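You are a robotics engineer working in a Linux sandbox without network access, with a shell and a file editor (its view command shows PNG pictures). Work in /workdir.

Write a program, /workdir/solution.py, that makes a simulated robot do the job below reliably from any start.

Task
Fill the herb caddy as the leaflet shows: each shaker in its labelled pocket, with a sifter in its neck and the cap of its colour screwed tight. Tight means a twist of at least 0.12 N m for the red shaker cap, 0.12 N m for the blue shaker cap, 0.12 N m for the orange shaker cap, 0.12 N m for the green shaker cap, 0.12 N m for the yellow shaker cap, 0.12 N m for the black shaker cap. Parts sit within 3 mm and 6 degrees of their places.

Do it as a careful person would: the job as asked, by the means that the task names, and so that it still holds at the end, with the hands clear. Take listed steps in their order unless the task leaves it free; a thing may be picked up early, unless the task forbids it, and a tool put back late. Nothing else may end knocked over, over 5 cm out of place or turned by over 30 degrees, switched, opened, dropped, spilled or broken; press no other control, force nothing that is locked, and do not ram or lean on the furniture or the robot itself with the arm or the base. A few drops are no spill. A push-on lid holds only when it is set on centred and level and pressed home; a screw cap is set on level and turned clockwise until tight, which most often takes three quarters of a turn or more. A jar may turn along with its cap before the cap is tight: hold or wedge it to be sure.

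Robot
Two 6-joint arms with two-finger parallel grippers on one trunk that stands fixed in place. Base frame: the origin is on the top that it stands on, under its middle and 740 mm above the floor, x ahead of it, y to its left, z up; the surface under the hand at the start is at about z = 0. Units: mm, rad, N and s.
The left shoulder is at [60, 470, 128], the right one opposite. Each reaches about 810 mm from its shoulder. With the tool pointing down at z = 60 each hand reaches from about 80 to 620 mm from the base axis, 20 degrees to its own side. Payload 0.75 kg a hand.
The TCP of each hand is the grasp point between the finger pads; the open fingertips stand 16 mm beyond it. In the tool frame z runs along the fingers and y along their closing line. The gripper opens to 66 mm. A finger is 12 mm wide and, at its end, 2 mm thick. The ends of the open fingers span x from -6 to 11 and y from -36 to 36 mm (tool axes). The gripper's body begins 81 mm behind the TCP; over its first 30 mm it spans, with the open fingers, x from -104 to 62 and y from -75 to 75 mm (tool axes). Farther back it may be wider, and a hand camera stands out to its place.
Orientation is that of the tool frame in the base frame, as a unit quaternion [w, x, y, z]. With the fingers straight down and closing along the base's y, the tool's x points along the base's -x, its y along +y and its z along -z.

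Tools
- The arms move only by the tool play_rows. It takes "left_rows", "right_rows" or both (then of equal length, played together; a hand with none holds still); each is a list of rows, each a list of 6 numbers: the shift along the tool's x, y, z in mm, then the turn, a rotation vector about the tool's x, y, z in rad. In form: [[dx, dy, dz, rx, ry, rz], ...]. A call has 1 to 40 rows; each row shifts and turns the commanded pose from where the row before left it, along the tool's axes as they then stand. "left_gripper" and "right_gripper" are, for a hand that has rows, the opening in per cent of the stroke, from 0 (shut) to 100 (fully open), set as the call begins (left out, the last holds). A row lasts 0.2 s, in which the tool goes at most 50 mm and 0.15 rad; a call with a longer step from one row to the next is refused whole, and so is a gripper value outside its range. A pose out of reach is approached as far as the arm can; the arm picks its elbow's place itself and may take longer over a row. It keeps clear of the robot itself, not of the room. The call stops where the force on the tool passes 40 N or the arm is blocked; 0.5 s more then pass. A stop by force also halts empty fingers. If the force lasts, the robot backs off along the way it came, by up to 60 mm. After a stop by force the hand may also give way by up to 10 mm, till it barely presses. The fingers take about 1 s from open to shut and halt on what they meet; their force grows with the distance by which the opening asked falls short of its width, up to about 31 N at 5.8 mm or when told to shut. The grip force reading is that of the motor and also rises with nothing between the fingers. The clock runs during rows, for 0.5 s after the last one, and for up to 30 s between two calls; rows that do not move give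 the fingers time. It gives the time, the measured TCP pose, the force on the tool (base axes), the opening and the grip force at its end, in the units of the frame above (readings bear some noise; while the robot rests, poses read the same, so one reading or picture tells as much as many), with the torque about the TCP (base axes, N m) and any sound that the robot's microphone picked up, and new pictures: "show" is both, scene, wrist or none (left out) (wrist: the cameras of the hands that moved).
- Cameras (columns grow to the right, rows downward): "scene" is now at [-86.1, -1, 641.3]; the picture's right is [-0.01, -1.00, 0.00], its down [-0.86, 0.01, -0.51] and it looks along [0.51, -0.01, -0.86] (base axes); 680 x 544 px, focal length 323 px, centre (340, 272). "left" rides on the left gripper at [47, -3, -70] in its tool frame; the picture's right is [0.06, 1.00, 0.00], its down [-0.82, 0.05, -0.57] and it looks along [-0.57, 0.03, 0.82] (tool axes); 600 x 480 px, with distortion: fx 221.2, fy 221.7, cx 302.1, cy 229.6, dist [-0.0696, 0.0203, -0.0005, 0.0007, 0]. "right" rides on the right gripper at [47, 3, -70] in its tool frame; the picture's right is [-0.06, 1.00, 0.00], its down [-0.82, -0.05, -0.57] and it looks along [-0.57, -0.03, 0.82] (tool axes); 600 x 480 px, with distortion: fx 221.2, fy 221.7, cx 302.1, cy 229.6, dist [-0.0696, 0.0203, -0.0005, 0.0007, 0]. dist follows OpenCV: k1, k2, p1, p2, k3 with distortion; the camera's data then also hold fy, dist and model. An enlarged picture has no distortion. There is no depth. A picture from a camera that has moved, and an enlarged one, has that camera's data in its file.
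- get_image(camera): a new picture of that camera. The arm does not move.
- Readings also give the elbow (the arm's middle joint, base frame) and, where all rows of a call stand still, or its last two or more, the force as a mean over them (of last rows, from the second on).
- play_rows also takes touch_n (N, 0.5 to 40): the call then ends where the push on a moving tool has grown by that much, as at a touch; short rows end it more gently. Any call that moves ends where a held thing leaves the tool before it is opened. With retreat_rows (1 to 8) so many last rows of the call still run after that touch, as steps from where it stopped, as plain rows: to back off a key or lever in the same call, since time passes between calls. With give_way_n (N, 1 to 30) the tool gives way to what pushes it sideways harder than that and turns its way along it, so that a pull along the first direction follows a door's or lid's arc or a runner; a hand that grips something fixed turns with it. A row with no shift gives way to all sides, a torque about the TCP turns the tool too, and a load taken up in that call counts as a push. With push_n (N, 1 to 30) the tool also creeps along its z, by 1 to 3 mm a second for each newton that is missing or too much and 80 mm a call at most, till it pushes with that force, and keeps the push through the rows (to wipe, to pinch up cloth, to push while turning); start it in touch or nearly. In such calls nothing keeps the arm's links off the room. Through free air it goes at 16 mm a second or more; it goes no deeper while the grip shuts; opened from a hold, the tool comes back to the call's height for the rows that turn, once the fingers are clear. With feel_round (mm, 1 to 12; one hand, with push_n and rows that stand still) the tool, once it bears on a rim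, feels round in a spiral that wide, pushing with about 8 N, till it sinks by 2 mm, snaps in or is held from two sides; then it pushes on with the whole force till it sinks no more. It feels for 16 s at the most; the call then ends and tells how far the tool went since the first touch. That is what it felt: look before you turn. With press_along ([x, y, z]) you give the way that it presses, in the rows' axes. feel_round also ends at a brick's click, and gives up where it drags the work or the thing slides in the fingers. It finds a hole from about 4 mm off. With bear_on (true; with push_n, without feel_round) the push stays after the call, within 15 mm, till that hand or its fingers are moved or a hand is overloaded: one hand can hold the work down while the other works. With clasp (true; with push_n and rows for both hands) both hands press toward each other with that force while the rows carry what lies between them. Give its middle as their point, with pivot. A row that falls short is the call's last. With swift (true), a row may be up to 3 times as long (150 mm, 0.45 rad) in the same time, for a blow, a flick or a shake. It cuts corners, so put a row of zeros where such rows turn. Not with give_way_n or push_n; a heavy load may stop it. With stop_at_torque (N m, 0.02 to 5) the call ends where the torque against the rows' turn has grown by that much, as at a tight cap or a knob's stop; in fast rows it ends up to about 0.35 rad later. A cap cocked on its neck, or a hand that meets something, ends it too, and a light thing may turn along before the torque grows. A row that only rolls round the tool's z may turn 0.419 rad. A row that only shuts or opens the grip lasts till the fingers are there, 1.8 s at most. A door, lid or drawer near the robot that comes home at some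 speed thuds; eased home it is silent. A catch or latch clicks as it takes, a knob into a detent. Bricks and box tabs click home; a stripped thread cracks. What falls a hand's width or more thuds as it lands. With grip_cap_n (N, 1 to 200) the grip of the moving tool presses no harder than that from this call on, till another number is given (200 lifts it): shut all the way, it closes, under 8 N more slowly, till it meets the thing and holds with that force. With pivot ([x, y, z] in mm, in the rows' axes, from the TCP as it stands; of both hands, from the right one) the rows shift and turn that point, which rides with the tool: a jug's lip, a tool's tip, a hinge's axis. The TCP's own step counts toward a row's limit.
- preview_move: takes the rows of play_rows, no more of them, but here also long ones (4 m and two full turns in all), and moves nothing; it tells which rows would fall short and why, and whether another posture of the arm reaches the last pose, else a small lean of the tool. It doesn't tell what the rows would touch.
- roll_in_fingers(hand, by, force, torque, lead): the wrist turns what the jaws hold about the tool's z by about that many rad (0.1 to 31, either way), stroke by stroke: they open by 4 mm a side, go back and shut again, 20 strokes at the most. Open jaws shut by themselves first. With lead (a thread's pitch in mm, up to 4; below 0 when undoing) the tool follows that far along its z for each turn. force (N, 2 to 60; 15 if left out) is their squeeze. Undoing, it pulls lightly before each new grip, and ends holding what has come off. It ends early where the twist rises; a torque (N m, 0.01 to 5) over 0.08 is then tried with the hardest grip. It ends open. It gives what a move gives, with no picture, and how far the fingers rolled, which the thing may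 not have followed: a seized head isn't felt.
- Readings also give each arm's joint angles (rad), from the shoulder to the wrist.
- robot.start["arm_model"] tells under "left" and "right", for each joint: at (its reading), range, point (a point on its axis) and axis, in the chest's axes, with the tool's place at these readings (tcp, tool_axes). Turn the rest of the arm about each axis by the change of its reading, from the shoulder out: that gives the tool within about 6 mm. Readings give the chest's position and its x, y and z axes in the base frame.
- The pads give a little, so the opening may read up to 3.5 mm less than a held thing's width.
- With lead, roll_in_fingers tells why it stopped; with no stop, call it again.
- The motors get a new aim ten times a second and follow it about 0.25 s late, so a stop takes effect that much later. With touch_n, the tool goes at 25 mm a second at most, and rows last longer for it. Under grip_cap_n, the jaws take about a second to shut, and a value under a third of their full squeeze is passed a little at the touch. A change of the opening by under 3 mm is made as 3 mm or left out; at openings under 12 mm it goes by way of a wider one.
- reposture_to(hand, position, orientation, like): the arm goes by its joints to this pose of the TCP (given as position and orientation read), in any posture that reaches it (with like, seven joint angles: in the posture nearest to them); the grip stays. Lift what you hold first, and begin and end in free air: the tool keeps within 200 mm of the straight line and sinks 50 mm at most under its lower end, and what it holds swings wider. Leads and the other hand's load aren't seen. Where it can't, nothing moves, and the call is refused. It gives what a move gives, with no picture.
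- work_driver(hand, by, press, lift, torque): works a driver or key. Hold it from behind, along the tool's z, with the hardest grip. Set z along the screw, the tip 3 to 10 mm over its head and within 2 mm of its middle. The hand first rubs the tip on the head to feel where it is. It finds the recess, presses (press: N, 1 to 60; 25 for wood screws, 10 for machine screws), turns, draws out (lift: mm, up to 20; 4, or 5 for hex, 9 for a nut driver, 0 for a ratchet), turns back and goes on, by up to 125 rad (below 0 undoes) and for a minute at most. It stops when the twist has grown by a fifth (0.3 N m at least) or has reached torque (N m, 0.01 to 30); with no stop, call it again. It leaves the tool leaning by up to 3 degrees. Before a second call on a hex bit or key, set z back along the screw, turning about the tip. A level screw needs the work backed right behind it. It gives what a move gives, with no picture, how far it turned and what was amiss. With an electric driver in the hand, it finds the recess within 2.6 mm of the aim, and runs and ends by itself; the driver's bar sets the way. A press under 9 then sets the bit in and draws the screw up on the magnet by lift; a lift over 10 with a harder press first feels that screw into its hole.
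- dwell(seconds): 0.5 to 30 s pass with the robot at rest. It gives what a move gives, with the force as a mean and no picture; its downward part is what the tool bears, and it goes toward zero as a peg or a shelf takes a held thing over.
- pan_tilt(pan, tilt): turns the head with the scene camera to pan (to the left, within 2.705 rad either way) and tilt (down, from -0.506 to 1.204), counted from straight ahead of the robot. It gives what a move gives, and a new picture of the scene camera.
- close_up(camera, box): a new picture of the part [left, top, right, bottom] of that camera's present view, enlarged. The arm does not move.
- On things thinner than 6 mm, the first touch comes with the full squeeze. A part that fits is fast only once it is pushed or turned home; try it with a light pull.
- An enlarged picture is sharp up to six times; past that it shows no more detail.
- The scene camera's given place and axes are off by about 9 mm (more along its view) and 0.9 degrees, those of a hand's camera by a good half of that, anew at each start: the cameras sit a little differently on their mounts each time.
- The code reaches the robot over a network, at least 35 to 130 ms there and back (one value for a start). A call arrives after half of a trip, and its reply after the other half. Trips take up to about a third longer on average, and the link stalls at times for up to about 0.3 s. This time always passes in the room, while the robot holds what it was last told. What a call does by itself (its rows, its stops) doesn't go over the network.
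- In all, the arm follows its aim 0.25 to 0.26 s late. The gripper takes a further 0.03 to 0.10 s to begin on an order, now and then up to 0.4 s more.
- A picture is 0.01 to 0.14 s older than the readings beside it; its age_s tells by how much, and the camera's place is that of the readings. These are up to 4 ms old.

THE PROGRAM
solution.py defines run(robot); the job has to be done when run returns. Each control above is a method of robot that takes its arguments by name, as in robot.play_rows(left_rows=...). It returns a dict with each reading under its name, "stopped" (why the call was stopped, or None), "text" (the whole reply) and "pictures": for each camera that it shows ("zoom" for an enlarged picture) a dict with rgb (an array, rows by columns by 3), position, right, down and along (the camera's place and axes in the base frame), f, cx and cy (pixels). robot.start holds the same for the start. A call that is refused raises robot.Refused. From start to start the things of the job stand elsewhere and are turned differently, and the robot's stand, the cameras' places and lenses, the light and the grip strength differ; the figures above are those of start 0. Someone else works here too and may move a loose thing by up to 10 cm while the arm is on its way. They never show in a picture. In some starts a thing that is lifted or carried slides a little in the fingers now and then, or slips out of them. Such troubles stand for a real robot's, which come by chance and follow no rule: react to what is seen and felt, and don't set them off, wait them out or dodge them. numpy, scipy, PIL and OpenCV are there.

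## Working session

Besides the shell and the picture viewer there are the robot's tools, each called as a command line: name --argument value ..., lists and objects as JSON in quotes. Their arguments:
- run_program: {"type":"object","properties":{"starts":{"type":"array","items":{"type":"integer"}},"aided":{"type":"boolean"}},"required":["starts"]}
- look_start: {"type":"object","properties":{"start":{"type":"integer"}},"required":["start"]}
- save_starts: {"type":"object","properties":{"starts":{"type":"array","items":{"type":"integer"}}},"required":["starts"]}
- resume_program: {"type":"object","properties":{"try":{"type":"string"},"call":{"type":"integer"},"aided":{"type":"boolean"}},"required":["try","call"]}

Start 0 reads:
time: 0.0
left_position: [349.8, 42.9, 222.0]
left_orientation: [-0.005, 0.003, 1.0, 0.007]
left_wrist_force: [-0.1, -0.3, 0.1]
left_moment: [-0.06, -0.04, 0.03]
left_opening: 65.9
left_grasp_force: 0.0
left_joint angles: [0.974, 0.689, 0.0, 0.541, 0.002, 1.929, 0.969]
left_elbow: [193.1, 273.9, 320.9]
right_position: [347.1, -231.5, 224.1]
right_orientation: [-0.005, -0.002, 1.0, -0.004]
right_wrist_force: [0.3, 0.4, 1.2]
right_moment: [0.0, -0.04, 0.03]
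right_opening: 65.9
right_grasp_force: 0.1
right_joint angles: [0.693, 0.056, 0.0, 1.517, 0.002, 1.585, 0.688]
right_elbow: [119.0, -420.9, 423.9]
chest position: [0.1, 0.1, 128.0]
chest axes: [[1.0, 0.0, 0.0], [0.0, 1.0, 0.0], [0.0, 0.0, 1.0]]
head pan, tilt: [-0.012, 1.037]
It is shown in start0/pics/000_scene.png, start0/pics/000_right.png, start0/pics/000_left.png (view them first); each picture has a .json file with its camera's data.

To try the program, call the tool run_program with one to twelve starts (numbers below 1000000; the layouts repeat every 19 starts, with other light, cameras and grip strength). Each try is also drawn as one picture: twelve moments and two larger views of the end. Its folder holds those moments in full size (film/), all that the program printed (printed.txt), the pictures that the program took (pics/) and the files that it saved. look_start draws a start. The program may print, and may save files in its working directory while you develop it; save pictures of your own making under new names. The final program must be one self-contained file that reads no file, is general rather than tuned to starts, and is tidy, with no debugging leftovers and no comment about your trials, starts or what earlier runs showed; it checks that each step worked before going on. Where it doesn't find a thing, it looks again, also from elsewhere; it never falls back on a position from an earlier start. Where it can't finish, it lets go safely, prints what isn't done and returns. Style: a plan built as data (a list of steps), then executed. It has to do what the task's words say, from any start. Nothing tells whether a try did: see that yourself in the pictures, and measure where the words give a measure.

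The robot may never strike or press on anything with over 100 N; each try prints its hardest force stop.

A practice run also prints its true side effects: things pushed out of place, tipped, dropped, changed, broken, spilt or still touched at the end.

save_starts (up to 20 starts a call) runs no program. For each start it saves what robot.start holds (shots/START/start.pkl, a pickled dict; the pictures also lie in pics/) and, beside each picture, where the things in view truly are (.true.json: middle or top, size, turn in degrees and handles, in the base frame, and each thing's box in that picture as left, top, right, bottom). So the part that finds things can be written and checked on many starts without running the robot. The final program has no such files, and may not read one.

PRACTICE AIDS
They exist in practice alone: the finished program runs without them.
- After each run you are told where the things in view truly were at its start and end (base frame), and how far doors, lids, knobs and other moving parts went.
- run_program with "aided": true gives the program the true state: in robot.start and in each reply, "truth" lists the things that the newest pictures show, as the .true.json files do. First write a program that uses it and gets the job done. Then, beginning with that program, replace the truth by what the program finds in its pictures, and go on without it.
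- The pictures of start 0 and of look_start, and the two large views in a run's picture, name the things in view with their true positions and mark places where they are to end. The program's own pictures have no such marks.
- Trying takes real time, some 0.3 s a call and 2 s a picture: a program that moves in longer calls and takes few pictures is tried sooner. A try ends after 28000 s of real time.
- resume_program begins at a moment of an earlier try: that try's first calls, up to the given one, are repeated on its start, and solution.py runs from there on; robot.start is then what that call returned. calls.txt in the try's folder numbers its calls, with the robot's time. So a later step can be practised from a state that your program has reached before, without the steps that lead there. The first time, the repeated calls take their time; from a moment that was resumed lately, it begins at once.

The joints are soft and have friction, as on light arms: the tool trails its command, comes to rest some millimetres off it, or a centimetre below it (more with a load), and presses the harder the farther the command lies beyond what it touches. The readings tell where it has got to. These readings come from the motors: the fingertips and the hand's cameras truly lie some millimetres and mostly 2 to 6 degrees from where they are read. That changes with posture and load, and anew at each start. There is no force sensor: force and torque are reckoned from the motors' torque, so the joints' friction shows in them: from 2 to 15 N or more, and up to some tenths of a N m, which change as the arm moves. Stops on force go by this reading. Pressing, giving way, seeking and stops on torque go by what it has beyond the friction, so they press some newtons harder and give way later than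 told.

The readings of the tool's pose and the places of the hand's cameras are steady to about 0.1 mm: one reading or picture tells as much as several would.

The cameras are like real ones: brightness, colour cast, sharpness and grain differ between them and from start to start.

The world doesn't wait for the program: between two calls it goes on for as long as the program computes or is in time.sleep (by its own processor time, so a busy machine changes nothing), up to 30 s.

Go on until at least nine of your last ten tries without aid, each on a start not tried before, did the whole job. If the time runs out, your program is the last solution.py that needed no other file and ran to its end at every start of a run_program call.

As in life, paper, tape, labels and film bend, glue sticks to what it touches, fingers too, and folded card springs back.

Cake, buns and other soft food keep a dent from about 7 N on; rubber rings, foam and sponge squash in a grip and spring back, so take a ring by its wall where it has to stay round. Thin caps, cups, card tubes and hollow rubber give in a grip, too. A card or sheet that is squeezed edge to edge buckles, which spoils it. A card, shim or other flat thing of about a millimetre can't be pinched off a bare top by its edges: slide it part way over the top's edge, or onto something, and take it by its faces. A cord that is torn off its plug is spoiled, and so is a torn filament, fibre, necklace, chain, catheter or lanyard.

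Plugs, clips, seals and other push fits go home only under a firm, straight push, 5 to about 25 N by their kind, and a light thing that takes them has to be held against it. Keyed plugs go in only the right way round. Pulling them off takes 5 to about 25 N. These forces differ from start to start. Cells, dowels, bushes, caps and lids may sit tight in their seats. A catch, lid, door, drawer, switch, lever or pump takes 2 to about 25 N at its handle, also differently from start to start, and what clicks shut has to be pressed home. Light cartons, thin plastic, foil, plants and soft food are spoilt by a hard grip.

```bash
cd /workdir; ls -laR . | head -50; for f in start0/pics/*.json; do echo $f; cat $f; echo; done; nproc; free -g; python3 -c "import cv2, numpy, scipy; print(cv2.__version__, numpy.__version__, scipy.__version__)"; python3 --version
```

```text
.:
total 16
drwxr-xr-x  4 agent agent 4096 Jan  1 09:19 .
drwxr-xr-x 22 root  root  4096 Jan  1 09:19 ..
drwxr-xr-x  2 agent agent 4096 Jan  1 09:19 pics
drwxr-xr-x  3 agent agent 4096 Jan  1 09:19 start0

./pics:
total 8
drwxr-xr-x 2 agent agent 4096 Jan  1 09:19 .
drwxr-xr-x 4 agent agent 4096 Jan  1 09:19 ..

./start0:
total 12
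drwxr-xr-x 3 agent agent 4096 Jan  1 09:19 .
drwxr-xr-x 4 agent agent 4096 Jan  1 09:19 ..
drwxr-xr-x 2 agent agent 4096 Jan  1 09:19 pics

./start0/pics:
total 1376
drwxr-xr-x 2 agent agent   4096 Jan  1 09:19 .
drwxr-xr-x 3 agent agent   4096 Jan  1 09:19 ..
-rw-r--r-- 1 agent agent    271 Jan  1  1970 000_left.json
-rw-r--r-- 1 agent agent 455517 Jan  1  1970 000_left.png
-rw-r--r-- 1 agent agent    276 Jan  1  1970 000_right.json
-rw-r--r-- 1 agent agent 426742 Jan  1  1970 000_right.png
-rw-r--r-- 1 agent agent    195 Jan  1  1970 000_scene.json
-rw-r--r-- 1 agent agent 496212 Jan  1  1970 000_scene.png
start0/pics/000_left.json
{"position": [303.4, 39.4, 293.0], "right": [-0.0534, 0.9984, 0.0165], "down": [0.8234, 0.0347, 0.5664], "along": [0.565, 0.0439, -0.824], "f": 221.2, "cx": 302.1, "cy": 229.6, "fy": 221.7, "dist": [-0.0696, 0.0203, -0.0005, 0.0007, 0], "model": "radial", "age_s": 0.032}
start0/pics/000_right.json
{"position": [301.7, -228.3, 295.3], "right": [0.0559, 0.9984, -0.0075], "down": [0.8236, -0.0418, 0.5656], "along": [0.5645, -0.0378, -0.8246], "f": 221.2, "cx": 302.1, "cy": 229.6, "fy": 221.7, "dist": [-0.0696, 0.0203, -0.0005, 0.0007, 0], "model": "radial", "age_s": 0.03}
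start0/pics/000_scene.json
{"position": [-86.1, -1.0, 641.3], "right": [-0.0131, -0.9999, 0.0], "down": [-0.8603, 0.0112, -0.5097], "along": [0.5096, -0.0067, -0.8604], "f": 323.3, "cx": 340.0, "cy": 272.0, "age_s": 0.039}
2
               total        used        free      shared  buff/cache   available
Mem:               3           0           3           0           0           3
Swap:              0           0           0
4.12.0 2.3.5 1.16.1
Python 3.13.15
```

View /workdir/start0/pics/000_scene.png

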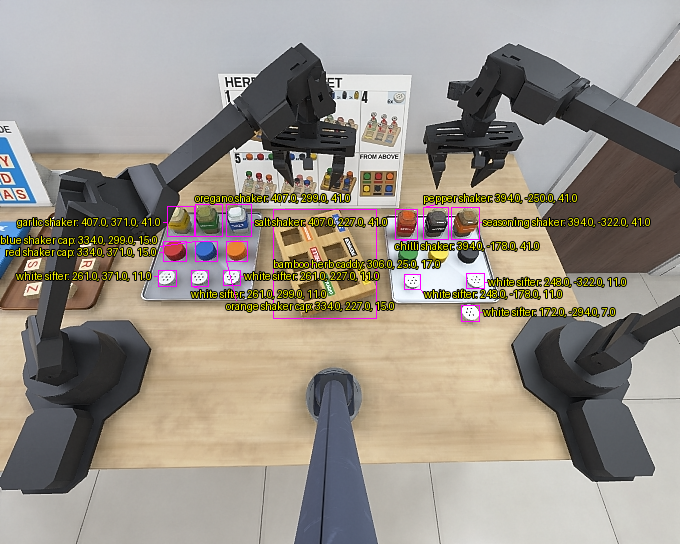

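View /workdir/start0/pics/000_right.png

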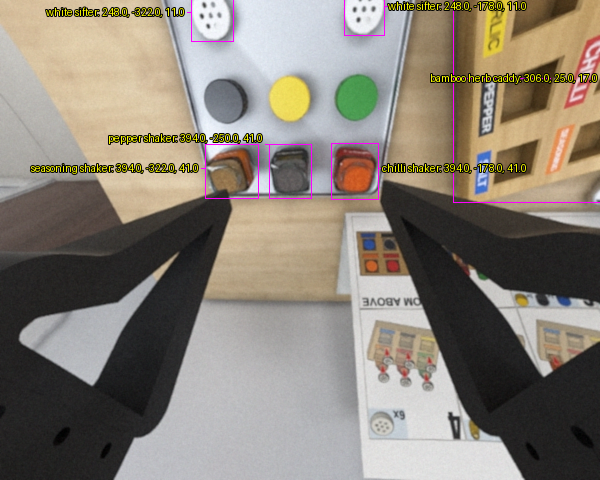

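View /workdir/start0/pics/000_left.png

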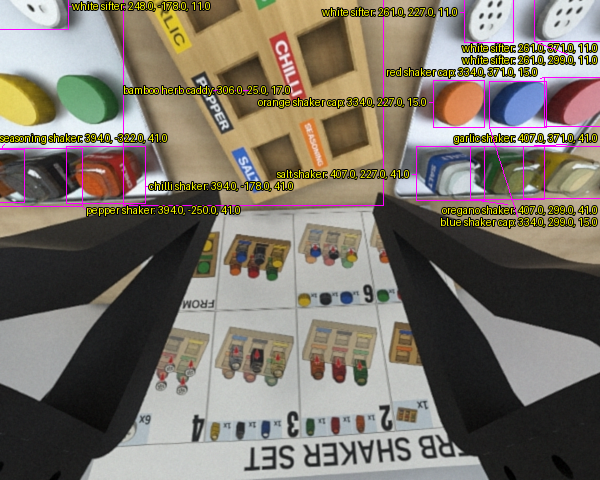

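save_starts --starts '[0,1,2,3,4,5,6,7,8,9,10,11,12,13,14,15,16,17,18]'

```text
shots/0: start.pkl, pics/000_scene.true.json, pics/000_right.true.json, pics/000_left.true.json
shots/1: start.pkl, pics/000_scene.true.json, pics/000_right.true.json, pics/000_left.true.json
shots/2: start.pkl, pics/000_scene.true.json, pics/000_right.true.json, pics/000_left.true.json
shots/3: start.pkl, pics/000_scene.true.json, pics/000_right.true.json, pics/000_left.true.json
shots/4: start.pkl, pics/000_scene.true.json, pics/000_right.true.json, pics/000_left.true.json
shots/5: start.pkl, pics/000_scene.true.json, pics/000_right.true.json, pics/000_left.true.json
shots/6: start.pkl, pics/000_scene.true.json, pics/000_right.true.json, pics/000_left.true.json
shots/7: start.pkl, pics/000_scene.true.json, pics/000_right.true.json, pics/000_left.true.json
shots/8: start.pkl, pics/000_scene.true.json, pics/000_right.true.json, pics/000_left.true.json
shots/9: start.pkl, pics/000_scene.true.json, pics/000_right.true.json, pics/000_left.true.json
shots/10: start.pkl, pics/000_scene.true.json, pics/000_right.true.json, pics/000_left.true.json
shots/11: start.pkl, pics/000_scene.true.json, pics/000_right.true.json, pics/000_left.true.json
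shots/12: start.pkl, pics/000_scene.true.json, pics/000_right.true.json, pics/000_left.true.json
shots/13: start.pkl, pics/000_scene.true.json, pics/000_right.true.json, pics/000_left.true.json
shots/14: start.pkl, pics/000_scene.true.json, pics/000_right.true.json, pics/000_left.true.json
shots/15: start.pkl, pics/000_scene.true.json, pics/000_right.true.json, pics/000_left.true.json
shots/16: start.pkl, pics/000_scene.true.json, pics/000_right.true.json, pics/000_left.true.json
shots/17: start.pkl, pics/000_scene.true.json, pics/000_right.true.json, pics/000_left.true.json
shots/18: start.pkl, pics/000_scene.true.json, pics/000_right.true.json, pics/000_left.true.json
```

```bash
cd /workdir; ls -R shots/0; cat shots/0/pics/000_scene.true.json; python3 -c "
import pickle
d=pickle.load(open('shots/0/start.pkl','rb'))
for k,v in d.items():
    if k=='pictures':
        for c,p in v.items(): print(c,{a:(b if a!='rgb' else b.shape) for a,b in p.items()})
    else: print(k,':',v)
"
```

```text
shots/0:
pics
start.pkl

shots/0/pics:
000_left.json
000_left.png
000_left.true.json
000_right.json
000_right.png
000_right.true.json
000_scene.json
000_scene.png
000_scene.true.json
{"time_s": 0.0, "things": [{"name": "bamboo herb caddy", "centre": [306.0, 25.0, 17.0], "size": [240.0, 170.0, 34.0], "yaw": 19.0, "tilt": 0, "foot_top_z": [0.0, 34.0], "box": [273, 209, 376, 318]}, {"name": "garlic shaker", "centre": [407.0, 371.0, 41.0], "size": [42.0, 42.0, 74.0], "yaw": -95.0, "tilt": 0, "foot_top_z": [4.0, 78.0], "box": [167, 206, 194, 236]}, {"name": "white sifter", "centre": [261.0, 371.0, 11.0], "size": [36.0, 36.0, 14.0], "yaw": -90.0, "tilt": 0, "foot_top_z": [4.0, 18.0], "box": [158, 270, 176, 286]}, {"name": "oregano shaker", "centre": [407.0, 299.0, 41.0], "size": [42.0, 42.0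, 74.0], "yaw": -86.0, "tilt": 0, "foot_top_z": [4.0, 78.0], "box": [195, 204, 222, 236]}, {"name": "white sifter", "centre": [261.0, 299.0, 11.0], "size": [36.0, 36.0, 14.0], "yaw": -90.0, "tilt": 0, "foot_top_z": [4.0, 18.0], "box": [191, 270, 208, 286]}, {"name": "salt shaker", "centre": [407.0, 227.0, 41.0], "size": [42.0, 42.0, 74.0], "yaw": -82.0, "tilt": 0, "foot_top_z": [4.0, 78.0], "box": [226, 204, 251, 236]}, {"name": "white sifter", "centre": [261.0, 227.0, 11.0], "size": [36.0, 36.0, 14.0], "yaw": -90.0, "tilt": 0, "foot_top_z": [4.0, 18.0], "box": [223, 270, 240, 285]}, {"name": "chilli shaker", "centre": [394.0, -178.0, 41.0], "size": [42.0, 42.0, 74.0], "yaw": -95.0, "tilt": 0, "foot_top_z": [4.0, 78.0], "box": [395, 208, 417, 239]}, {"name": "white sifter", "centre": [248.0, -178.0, 11.0], "size": [36.0, 36.0, 14.0], "yaw": -90.0, "tilt": 0, "foot_top_z": [4.0, 18.0], "box": [404, 274, 420, 289]}, {"name": "pepper shaker", "centre": [394.0, -250.0, 41.0], "size": [42.0, 42.0, 74.0], "yaw": -86.0, "tilt": 0, "foot_top_z": [4.0, 78.0], "box": [423, 208, 448, 239]}, {"name": "white sifter", "centre": [172.0, -294.0, 7.0], "size": [36.0, 36.0, 14.0], "yaw": 154.0, "tilt": 0, "foot_top_z": [0.0, 14.0], "box": [461, 305, 479, 321]}, {"name": "seasoning shaker", "centre": [394.0, -322.0, 41.0], "size": [42.0, 42.0, 74.0], "yaw": -82.0, "tilt": 0, "foot_top_z": [4.0, 78.0], "box": [451, 207, 479, 239]}, {"name": "white sifter", "centre": [248.0, -322.0, 11.0], "size": [36.0, 36.0, 14.0], "yaw": -90.0, "tilt": 0, "foot_top_z": [4.0, 18.0], "box": [466, 273, 484, 288]}, {"name": "red shaker cap", "centre": [334.0, 371.0, 15.0], "size": [44.0, 44.0, 22.0], "yaw": -90.0, "tilt": 0, "foot_top_z": [4.0, 27.0], "box": [163, 241, 186, 261]}, {"name": "blue shaker cap",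 "centre": [334.0, 299.0, 15.0], "size": [44.0, 44.0, 22.0], "yaw": -90.0, "tilt": 0, "foot_top_z": [4.0, 27.0], "box": [195, 241, 217, 261]}, {"name": "orange shaker cap", "centre": [334.0, 227.0, 15.0], "size": [44.0, 44.0, 22.0], "yaw": -90.0, "tilt": 0, "foot_top_z": [4.0, 27.0], "box": [226, 241, 247, 261]}]}stopped : None
text : time: 0.0
left_position: [349.8, 42.9, 222.0]
left_orientation: [-0.005, 0.003, 1.0, 0.007]
left_wrist_force: [-0.1, -0.3, 0.1]
left_moment: [-0.06, -0.04, 0.03]
left_opening: 65.9
left_grasp_force: 0.0
left_joint angles: [0.974, 0.689, 0.0, 0.541, 0.002, 1.929, 0.969]
left_elbow: [193.1, 273.9, 320.9]
right_position: [347.1, -231.5, 224.1]
right_orientation: [-0.005, -0.002, 1.0, -0.004]
right_wrist_force: [0.3, 0.4, 1.2]
right_moment: [0.0, -0.04, 0.03]
right_opening: 65.9
right_grasp_force: 0.1
right_joint angles: [0.693, 0.056, 0.0, 1.517, 0.002, 1.585, 0.688]
right_elbow: [119.0, -420.9, 423.9]
chest position: [0.1, 0.1, 128.0]
chest axes: [[1.0, 0.0, 0.0], [0.0, 1.0, 0.0], [0.0, 0.0, 1.0]]
head pan, tilt: [-0.012, 1.037]
time : 0.0
left_position : [349.8, 42.9, 222.0]
left_orientation : [-0.005, 0.003, 1.0, 0.007]
left_wrist_force : [-0.1, -0.3, 0.1]
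left_moment : [-0.06, -0.04, 0.03]
left_opening : 65.9
left_grasp_force : 0.0
left_joint angles : [0.974, 0.689, 0.0, 0.541, 0.002, 1.929, 0.969]
left_elbow : [193.1, 273.9, 320.9]
right_position : [347.1, -231.5, 224.1]
right_orientation : [-0.005, -0.002, 1.0, -0.004]
right_wrist_force : [0.3, 0.4, 1.2]
right_moment : [0.0, -0.04, 0.03]
right_opening : 65.9
right_grasp_force : 0.1
right_joint angles : [0.693, 0.056, 0.0, 1.517, 0.002, 1.585, 0.688]
right_elbow : [119.0, -420.9, 423.9]
chest position : [0.1, 0.1, 128.0]
chest axes : [[1.0, 0.0, 0.0], [0.0, 1.0, 0.0], [0.0, 0.0, 1.0]]
head pan, tilt : [-0.012, 1.037]
scene {'position': array([-86.1,  -1. , 641.3]), 'right': array([-0.0131, -0.9999,  0.    ]), 'down': array([-0.8603,  0.0112, -0.5097]), 'along': array([ 0.5096, -0.0067, -0.8604]), 'f': 323.3, 'cx': 340.0, 'cy': 272.0, 'age_s': 0.039, 'rgb': (544, 680, 3)}
right {'position': array([ 301.7, -228.3,  295.3]), 'right': array([ 0.0559,  0.9984, -0.0075]), 'down': array([ 0.8236, -0.0418,  0.5656]), 'along': array([ 0.5645, -0.0378, -0.8246]), 'f': 221.2, 'cx': 302.1, 'cy': 229.6, 'fy': 221.7, 'dist': array([-0.0696,  0.0203, -0.0005,  0.0007,  0.    ]), 'model': 'radial', 'age_s': 0.03, 'rgb': (480, 600, 3)}
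left {'position': array([303.4,  39.4, 293. ]), 'right': array([-0.0534,  0.9984,  0.0165]), 'down': array([0.8234, 0.0347, 0.5664]), 'along': array([ 0.565 ,  0.0439, -0.824 ]), 'f': 221.2, 'cx': 302.1, 'cy': 229.6, 'fy': 221.7, 'dist': array([-0.0696,  0.0203, -0.0005,  0.0007,  0.    ]), 'model': 'radial', 'age_s': 0.032, 'rgb': (480, 600, 3)}
arm_model : {'left': {'at': [0.97459, 0.6901, 0.0, 0.54105, 0.00105, 1.92911, 0.96831], 'range': [[-3.05433, 3.05433], [-1.81514, 1.22173], [0.0, 0.0], [0.03491, 3.10669], [-3.05433, 3.05433], [-1.8326, 2.19911], [-3.05433, 3.05433]], 'point': [[60.0, 470.0, -48.0], [60.0, 470.0, 0.0], [60.0, 470.0, 0.0], [193.0, 273.9, 193.5], [298.9, 117.9, 260.1], [351.8, 39.9, 293.4], [350.7, 41.4, 188.7]], 'axis': [[0.0, 0.0, -1.0], [0.8275, 0.5614, 0.0], [0.0, 0.0, 0.0], [0.8275, 0.5614, 0.0], [-0.5294, 0.7803, -0.3331], [0.8277, 0.5612, -0.0009], [0.0112, -0.0149, 0.9998]], 'slides': [False, False, False, False, False, False, False], 'tcp': [349.7, 42.8, 93.7], 'tool_axes': [[-0.9999, 0.0059, 0.0105], [0.006, 0.9999, 0.0148], [-0.0104, 0.0149, -0.9998]]}, 'right': {'at': [0.6929, 0.05603, 0.0, 1.51582, 0.00105, 1.58406, 0.68836], 'range': [[-3.05433, 3.05433], [-1.81514, 1.22173], [0.0, 0.0], [0.03491, 3.10669], [-3.05433, 3.05433], [-1.8326, 2.19911], [-3.05433, 3.05433]], 'point': [[60.0, -470.0, -48.0], [60.0, -470.0, 0.0], [60.0, -470.0, 0.0], [118.7, -421.3, 296.2], [272.5, -293.5, 296.0], [349.5, -229.7, 295.9], [348.2, -230.5, 191.2]], 'axis': [[0.0, 0.0, 1.0], [-0.6388, 0.7694, 0.0], [0.0, 0.0, 0.0], [-0.6388, 0.7694, 0.0], [0.7694, 0.6388, -0.0011], [-0.6388, 0.7694, 0.001], [-0.0117, -0.0083, -0.9999]], 'slides': [False, False, False, False, False, False, False], 'tcp': [347.2, -231.3, 96.2], 'tool_axes': [[-0.9999, -0.0038, 0.0109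], [-0.0039, 1.0, -0.0083], [-0.0109, -0.0083, -0.9999]]}}
```

```bash
cd /workdir; python3 -c "
import json,glob
for s in range(19):
    print('--- start',s)
    seen={}
    for c in ['scene','left','right']:
        d=json.load(open(f'shots/{s}/pics/000_{c}.true.json'))
        for t in d['things']:
            seen[(t['name'],tuple(t['centre']))]=t
    for k in sorted(seen):
        t=seen[k]; print('  ',t['name'],t['centre'],t['size'],t['yaw'],t['tilt'],t['foot_top_z'], {a:b for a,b in t.items() if a not in ('name','centre','size','yaw','tilt','foot_top_z','box')} or '')
" > all_true.txt; head -120 all_true.txt
python3 -c "
import pickle, numpy as np
from PIL import Image
ims=[pickle.load(open(f'shots/{s}/start.pkl','rb'))['pictures']['scene']['rgb'] for s in range(19)]
ims.append(ims[0]*0)
for k in range(0,20,4):
    a=np.vstack([np.hstack(ims[k:k+2]),np.hstack(ims[k+2:k+4])])
    Image.fromarray(a).save(f'pics/mont{k//4}.png')
"
```

```text
--- start 0
   bamboo herb caddy [306.0, 25.0, 17.0] [240.0, 170.0, 34.0] 19.0 0 [0.0, 34.0] 
   blue shaker cap [334.0, 299.0, 15.0] [44.0, 44.0, 22.0] -90.0 0 [4.0, 27.0] 
   chilli shaker [394.0, -178.0, 41.0] [42.0, 42.0, 74.0] -95.0 0 [4.0, 78.0] 
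   garlic shaker [407.0, 371.0, 41.0] [42.0, 42.0, 74.0] -95.0 0 [4.0, 78.0] 
   orange shaker cap [334.0, 227.0, 15.0] [44.0, 44.0, 22.0] -90.0 0 [4.0, 27.0] 
   oregano shaker [407.0, 299.0, 41.0] [42.0, 42.0, 74.0] -86.0 0 [4.0, 78.0] 
   pepper shaker [394.0, -250.0, 41.0] [42.0, 42.0, 74.0] -86.0 0 [4.0, 78.0] 
   red shaker cap [334.0, 371.0, 15.0] [44.0, 44.0, 22.0] -90.0 0 [4.0, 27.0] 
   salt shaker [407.0, 227.0, 41.0] [42.0, 42.0, 74.0] -82.0 0 [4.0, 78.0] 
   seasoning shaker [394.0, -322.0, 41.0] [42.0, 42.0, 74.0] -82.0 0 [4.0, 78.0] 
   white sifter [172.0, -294.0, 7.0] [36.0, 36.0, 14.0] 154.0 0 [0.0, 14.0] 
   white sifter [248.0, -322.0, 11.0] [36.0, 36.0, 14.0] -90.0 0 [4.0, 18.0] 
   white sifter [248.0, -178.0, 11.0] [36.0, 36.0, 14.0] -90.0 0 [4.0, 18.0] 
   white sifter [261.0, 227.0, 11.0] [36.0, 36.0, 14.0] -90.0 0 [4.0, 18.0] 
   white sifter [261.0, 299.0, 11.0] [36.0, 36.0, 14.0] -90.0 0 [4.0, 18.0] 
   white sifter [261.0, 371.0, 11.0] [36.0, 36.0, 14.0] -90.0 0 [4.0, 18.0] 
--- start 1
   bamboo herb caddy [362.0, 15.0, 17.0] [240.0, 170.0, 34.0] -90.0 0 [0.0, 34.0] 
   blue shaker cap [327.0, 316.0, 15.0] [44.0, 44.0, 22.0] -89.0 0 [4.0, 27.0] 
   chilli shaker [394.0, -178.0, 41.0] [42.0, 42.0, 74.0] -95.0 0 [4.0, 78.0] 
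   garlic shaker [400.0, 388.0, 41.0] [42.0, 42.0, 74.0] -94.0 0 [4.0, 78.0] 
   orange shaker cap [328.0, 244.0, 15.0] [44.0, 44.0, 22.0] -89.0 0 [4.0, 27.0] 
   oregano shaker [400.0, 316.0, 41.0] [42.0, 42.0, 74.0] -85.0 0 [4.0, 78.0] 
   pepper shaker [394.0, -250.0, 41.0] [42.0, 42.0, 74.0] -86.0 0 [4.0, 78.0] 
   red shaker cap [327.0, 388.0, 15.0] [44.0, 44.0, 22.0] -89.0 0 [4.0, 27.0] 
   salt shaker [401.0, 244.0, 41.0] [42.0, 42.0, 74.0] -81.0 0 [4.0, 78.0] 
   seasoning shaker [394.0, -322.0, 41.0] [42.0, 42.0, 74.0] -82.0 0 [4.0, 78.0] 
   white sifter [172.0, -279.0, 7.0] [36.0, 36.0, 14.0] -27.0 0 [0.0, 14.0] 
   white sifter [248.0, -178.0, 11.0] [36.0, 36.0, 14.0] -90.0 0 [4.0, 18.0] 
   white sifter [254.0, 315.0, 11.0] [36.0, 36.0, 14.0] -89.0 0 [4.0, 18.0] 
   white sifter [254.0, 387.0, 11.0] [36.0, 36.0, 14.0] -89.0 0 [4.0, 18.0] 
   white sifter [255.0, 243.0, 11.0] [36.0, 36.0, 14.0] -89.0 0 [4.0, 18.0] 
   white sifter [263.0, -292.0, 11.0] [36.0, 36.0, 14.0] -21.0 0 [4.0, 18.0] 
--- start 2
   bamboo herb caddy [330.0, -21.0, 17.0] [240.0, 170.0, 34.0] 95.0 0 [0.0, 34.0] 
   blue shaker cap [325.0, 257.0, 15.0] [44.0, 44.0, 22.0] -86.0 0 [4.0, 27.0] 
   chilli shaker [400.0, -230.0, 41.0] [42.0, 42.0, 74.0] -96.0 0 [4.0, 78.0] 
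   garlic shaker [394.0, 333.0, 41.0] [42.0, 42.0, 74.0] -91.0 0 [4.0, 78.0] 
   orange shaker cap [330.0, 185.0, 15.0] [44.0, 44.0, 22.0] -86.0 0 [4.0, 27.0] 
   oregano shaker [398.0, 261.0, 41.0] [42.0, 42.0, 74.0] -82.0 0 [4.0, 78.0] 
   pepper shaker [400.0, -302.0, 41.0] [42.0, 42.0, 74.0] -87.0 0 [4.0, 78.0] 
   red shaker cap [321.0, 329.0, 15.0] [44.0, 44.0, 22.0] -86.0 0 [4.0, 27.0] 
   salt shaker [403.0, 189.0, 41.0] [42.0, 42.0, 74.0] -78.0 0 [4.0, 78.0] 
   seasoning shaker [399.0, -374.0, 41.0] [42.0, 42.0, 74.0] -83.0 0 [4.0, 78.0] 
   white sifter [108.0, -336.0, 7.0] [36.0, 36.0, 14.0] -40.0 0 [0.0, 14.0] 
   white sifter [179.0, -395.0, 7.0] [36.0, 36.0, 14.0] -80.0 0 [0.0, 14.0] 
   white sifter [248.0, 324.0, 11.0] [36.0, 36.0, 14.0] -86.0 0 [4.0, 18.0] 
   white sifter [252.0, 252.0, 11.0] [36.0, 36.0, 14.0] -86.0 0 [4.0, 18.0] 
   white sifter [254.0, -229.0, 11.0] [36.0, 36.0, 14.0] -91.0 0 [4.0, 18.0] 
   white sifter [257.0, 181.0, 11.0] [36.0, 36.0, 14.0] -86.0 0 [4.0, 18.0] 
--- start 3
   bamboo herb caddy [358.0, -83.0, 17.0] [240.0, 170.0, 34.0] 158.0 0 [0.0, 34.0] 
   blue shaker cap [383.0, 230.0, 15.0] [44.0, 44.0, 22.0] -90.0 0 [4.0, 27.0] 
   chilli shaker [456.0, -284.0, 41.0] [42.0, 42.0, 74.0] -97.0 0 [4.0, 78.0] 
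   garlic shaker [456.0, 301.0, 41.0] [42.0, 42.0, 74.0] -95.0 0 [4.0, 78.0] 
   orange shaker cap [382.0, 158.0, 15.0] [44.0, 44.0, 22.0] -90.0 0 [4.0, 27.0] 
   oregano shaker [456.0, 229.0, 41.0] [42.0, 42.0, 74.0] -86.0 0 [4.0, 78.0] 
   pepper shaker [454.0, -356.0, 41.0] [42.0, 42.0, 74.0] -88.0 0 [4.0, 78.0] 
   red shaker cap [383.0, 302.0, 15.0] [44.0, 44.0, 22.0] -90.0 0 [4.0, 27.0] 
   salt shaker [455.0, 157.0, 41.0] [42.0, 42.0, 74.0] -82.0 0 [4.0, 78.0] 
   seasoning shaker [452.0, -428.0, 41.0] [42.0, 42.0, 74.0] -84.0 0 [4.0, 78.0] 
   white sifter [210.0, -376.0, 7.0] [36.0, 36.0, 14.0] -145.0 0 [0.0, 14.0] 
   white sifter [308.0, -352.0, 11.0] [36.0, 36.0, 14.0] -92.0 0 [4.0, 18.0] 
   white sifter [309.0, 158.0, 11.0] [36.0, 36.0, 14.0] -90.0 0 [4.0, 18.0] 
   white sifter [310.0, -280.0, 11.0] [36.0, 36.0, 14.0] -92.0 0 [4.0, 18.0] 
   white sifter [310.0, 230.0, 11.0] [36.0, 36.0, 14.0] -90.0 0 [4.0, 18.0] 
   white sifter [310.0, 302.0, 11.0] [36.0, 36.0, 14.0] -90.0 0 [4.0, 18.0] 
--- start 4
   bamboo herb caddy [327.0, 12.0, 17.0] [240.0, 170.0, 34.0] -93.0 0 [0.0, 34.0] 
   blue shaker cap [315.0, 315.0, 15.0] [44.0, 44.0, 22.0] -84.0 0 [4.0, 27.0] 
   chilli shaker [402.0, -183.0, 41.0] [42.0, 42.0, 74.0] -95.0 0 [4.0, 78.0] 
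   garlic shaker [380.0, 395.0, 41.0] [42.0, 42.0, 74.0] -89.0 0 [4.0, 78.0] 
   orange shaker cap [323.0, 244.0, 15.0] [44.0, 44.0, 22.0] -84.0 0 [4.0, 27.0] 
   oregano shaker [388.0, 323.0, 41.0] [42.0, 42.0, 74.0] -80.0 0 [4.0, 78.0] 
   pepper shaker [401.0, -255.0, 41.0] [42.0, 42.0, 74.0] -86.0 0 [4.0, 78.0] 
   red shaker cap [307.0, 387.0, 15.0] [44.0, 44.0, 22.0] -84.0 0 [4.0, 27.0] 
   salt shaker [396.0, 252.0, 41.0] [42.0, 42.0, 74.0] -76.0 0 [4.0, 78.0] 
   seasoning shaker [401.0, -327.0, 41.0] [42.0, 42.0, 74.0] -82.0 0 [4.0, 78.0] 
   white sifter [89.0, -263.0, 7.0] [36.0, 36.0, 14.0] 50.0 0 [0.0, 14.0] 
   white sifter [234.0, 379.0, 11.0] [36.0, 36.0, 14.0] -84.0 0 [4.0, 18.0] 
   white sifter [242.0, 307.0, 11.0] [36.0, 36.0, 14.0] -84.0 0 [4.0, 18.0] 
   white sifter [243.0, -354.0, 11.0] [36.0, 36.0, 14.0] 24.0 0 [4.0, 18.0] 
   white sifter [250.0, 235.0, 11.0] [36.0, 36.0, 14.0] -84.0 0 [4.0, 18.0] 
   white sifter [256.0, -183.0, 11.0] [36.0, 36.0, 14.0] -90.0 0 [4.0, 18.0] 
--- start 5
   bamboo herb caddy [301.0, 33.0, 17.0] [240.0, 170.0, 34.0] -64.0 0 [0.0, 34.0] 
   blue shaker cap [323.0, 320.0, 15.0] [44.0, 44.0, 22.0] -89.0 0 [4.0, 27.0] 
   chilli shaker [394.0, -178.0, 41.0] [42.0, 42.0, 74.0] -95.0 0 [4.0, 78.0] 
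   garlic shaker [394.0, 394.0, 41.0] [42.0, 42.0, 74.0] -94.0 0 [4.0, 78.0] 
   orange shaker cap [324.0, 248.0, 15.0] [44.0, 44.0, 22.0] -89.0 0 [4.0, 27.0] 
   oregano shaker [396.0, 322.0, 41.0] [42.0, 42.0, 74.0] -85.0 0 [4.0, 78.0] 
   pepper shaker [394.0, -250.0, 41.0] [42.0, 42.0, 74.0] -86.0 0 [4.0, 78.0] 
   red shaker cap [321.0, 392.0, 15.0] [44.0, 44.0, 22.0] -89.0 0 [4.0, 27.0] 
   salt shaker [397.0, 250.0, 41.0] [42.0, 42.0, 74.0] -81.0 0 [4.0, 78.0] 
   seasoning shaker [394.0, -322.0, 41.0] [42.0, 42.0, 74.0] -82.0 0 [4.0, 78.0] 
   white sifter [180.0, -339.0, 9.0] [36.0, 36.0, 14.0] -90.0 10 [-1.0, 19.0] 
   white sifter [248.0, -178.0, 11.0] [36.0, 36.0, 14.0] -90.0 0 [4.0, 18.0] 
   white sifter [248.0, 391.0, 11.0] [36.0, 36.0, 14.0] -89.0 0 [4.0, 18.0] 
   white sifter [250.0, 319.0, 11.0] [36.0, 36.0, 14.0] -89.0 0 [4.0, 18.0] 
   white sifter [251.0, 247.0, 11.0] [36.0, 36.0, 14.0] -89.0 0 [4.0, 18.0] 
   white sifter [254.0, -285.0, 11.0] [36.0, 36.0, 14.0] 100.0 0 [4.0, 18.0] 
--- start 6
   bamboo herb caddy [352.0, -29.0, 17.0] [240.0, 170.0, 34.0] 178.0 0 [0.0, 34.0] 
   blue shaker cap [362.0, 249.0, 15.0] [44.0, 44.0, 22.0] -87.0 0 [4.0, 27.0] 
   chilli shaker [449.0, -226.0, 41.0] [42.0, 42.0, 74.0] -93.0 0 [4.0, 78.0] 
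   garlic shaker [431.0, 326.0, 41.0] [42.0, 42.0, 74.0] -92.0 0 [4.0, 78.0] 
   orange shaker cap [367.0, 178.0, 15.0] [44.0, 44.0, 22.0] -87.0 0 [4.0, 27.0] 
   oregano shaker [435.0, 254.0, 41.0] [42.0, 42.0, 74.0] -83.0 0 [4.0, 78.0] 
   pepper shaker [452.0, -298.0, 41.0] [42.0, 42.0, 74.0] -84.0 0 [4.0, 78.0] 
   red shaker cap [358.0, 321.0, 15.0] [44.0, 44.0, 22.0] -87.0 0 [4.0, 27.0] 
   salt shaker [439.0, 182.0, 41.0] [42.0, 42.0, 74.0] -79.0 0 [4.0, 78.0] 
   seasoning shaker [454.0, -370.0, 41.0] [42.0, 42.0, 74.0] -80.0 0 [4.0, 78.0] 
   white sifter [285.0, 317.0, 11.0] [36.0, 36.0, 14.0] -87.0 0 [4.0, 18.0] 
   white sifter [288.0, -362.0, 11.0] [36.0, 36.0, 14.0] 40.0 0 [4.0, 18.0] 
   white sifter [289.0, 245.0, 11.0] [36.0, 36.0, 14.0] -87.0 0 [4.0, 18.0] 
   white sifter [294.0, 173.0, 11.0] [36.0, 36.0, 14.0] -87.0 0 [4.0, 18.0] 
   white sifter [303.0, -232.0, 11.0] [36.0, 36.0, 14.0] -88.0 0 [4.0, 18.0] 
   white sifter [306.0, -303.0, 11.0] [36.0, 36.0, 14.0] -88.0 0 [4.0, 18.0] 
--- start 7
```

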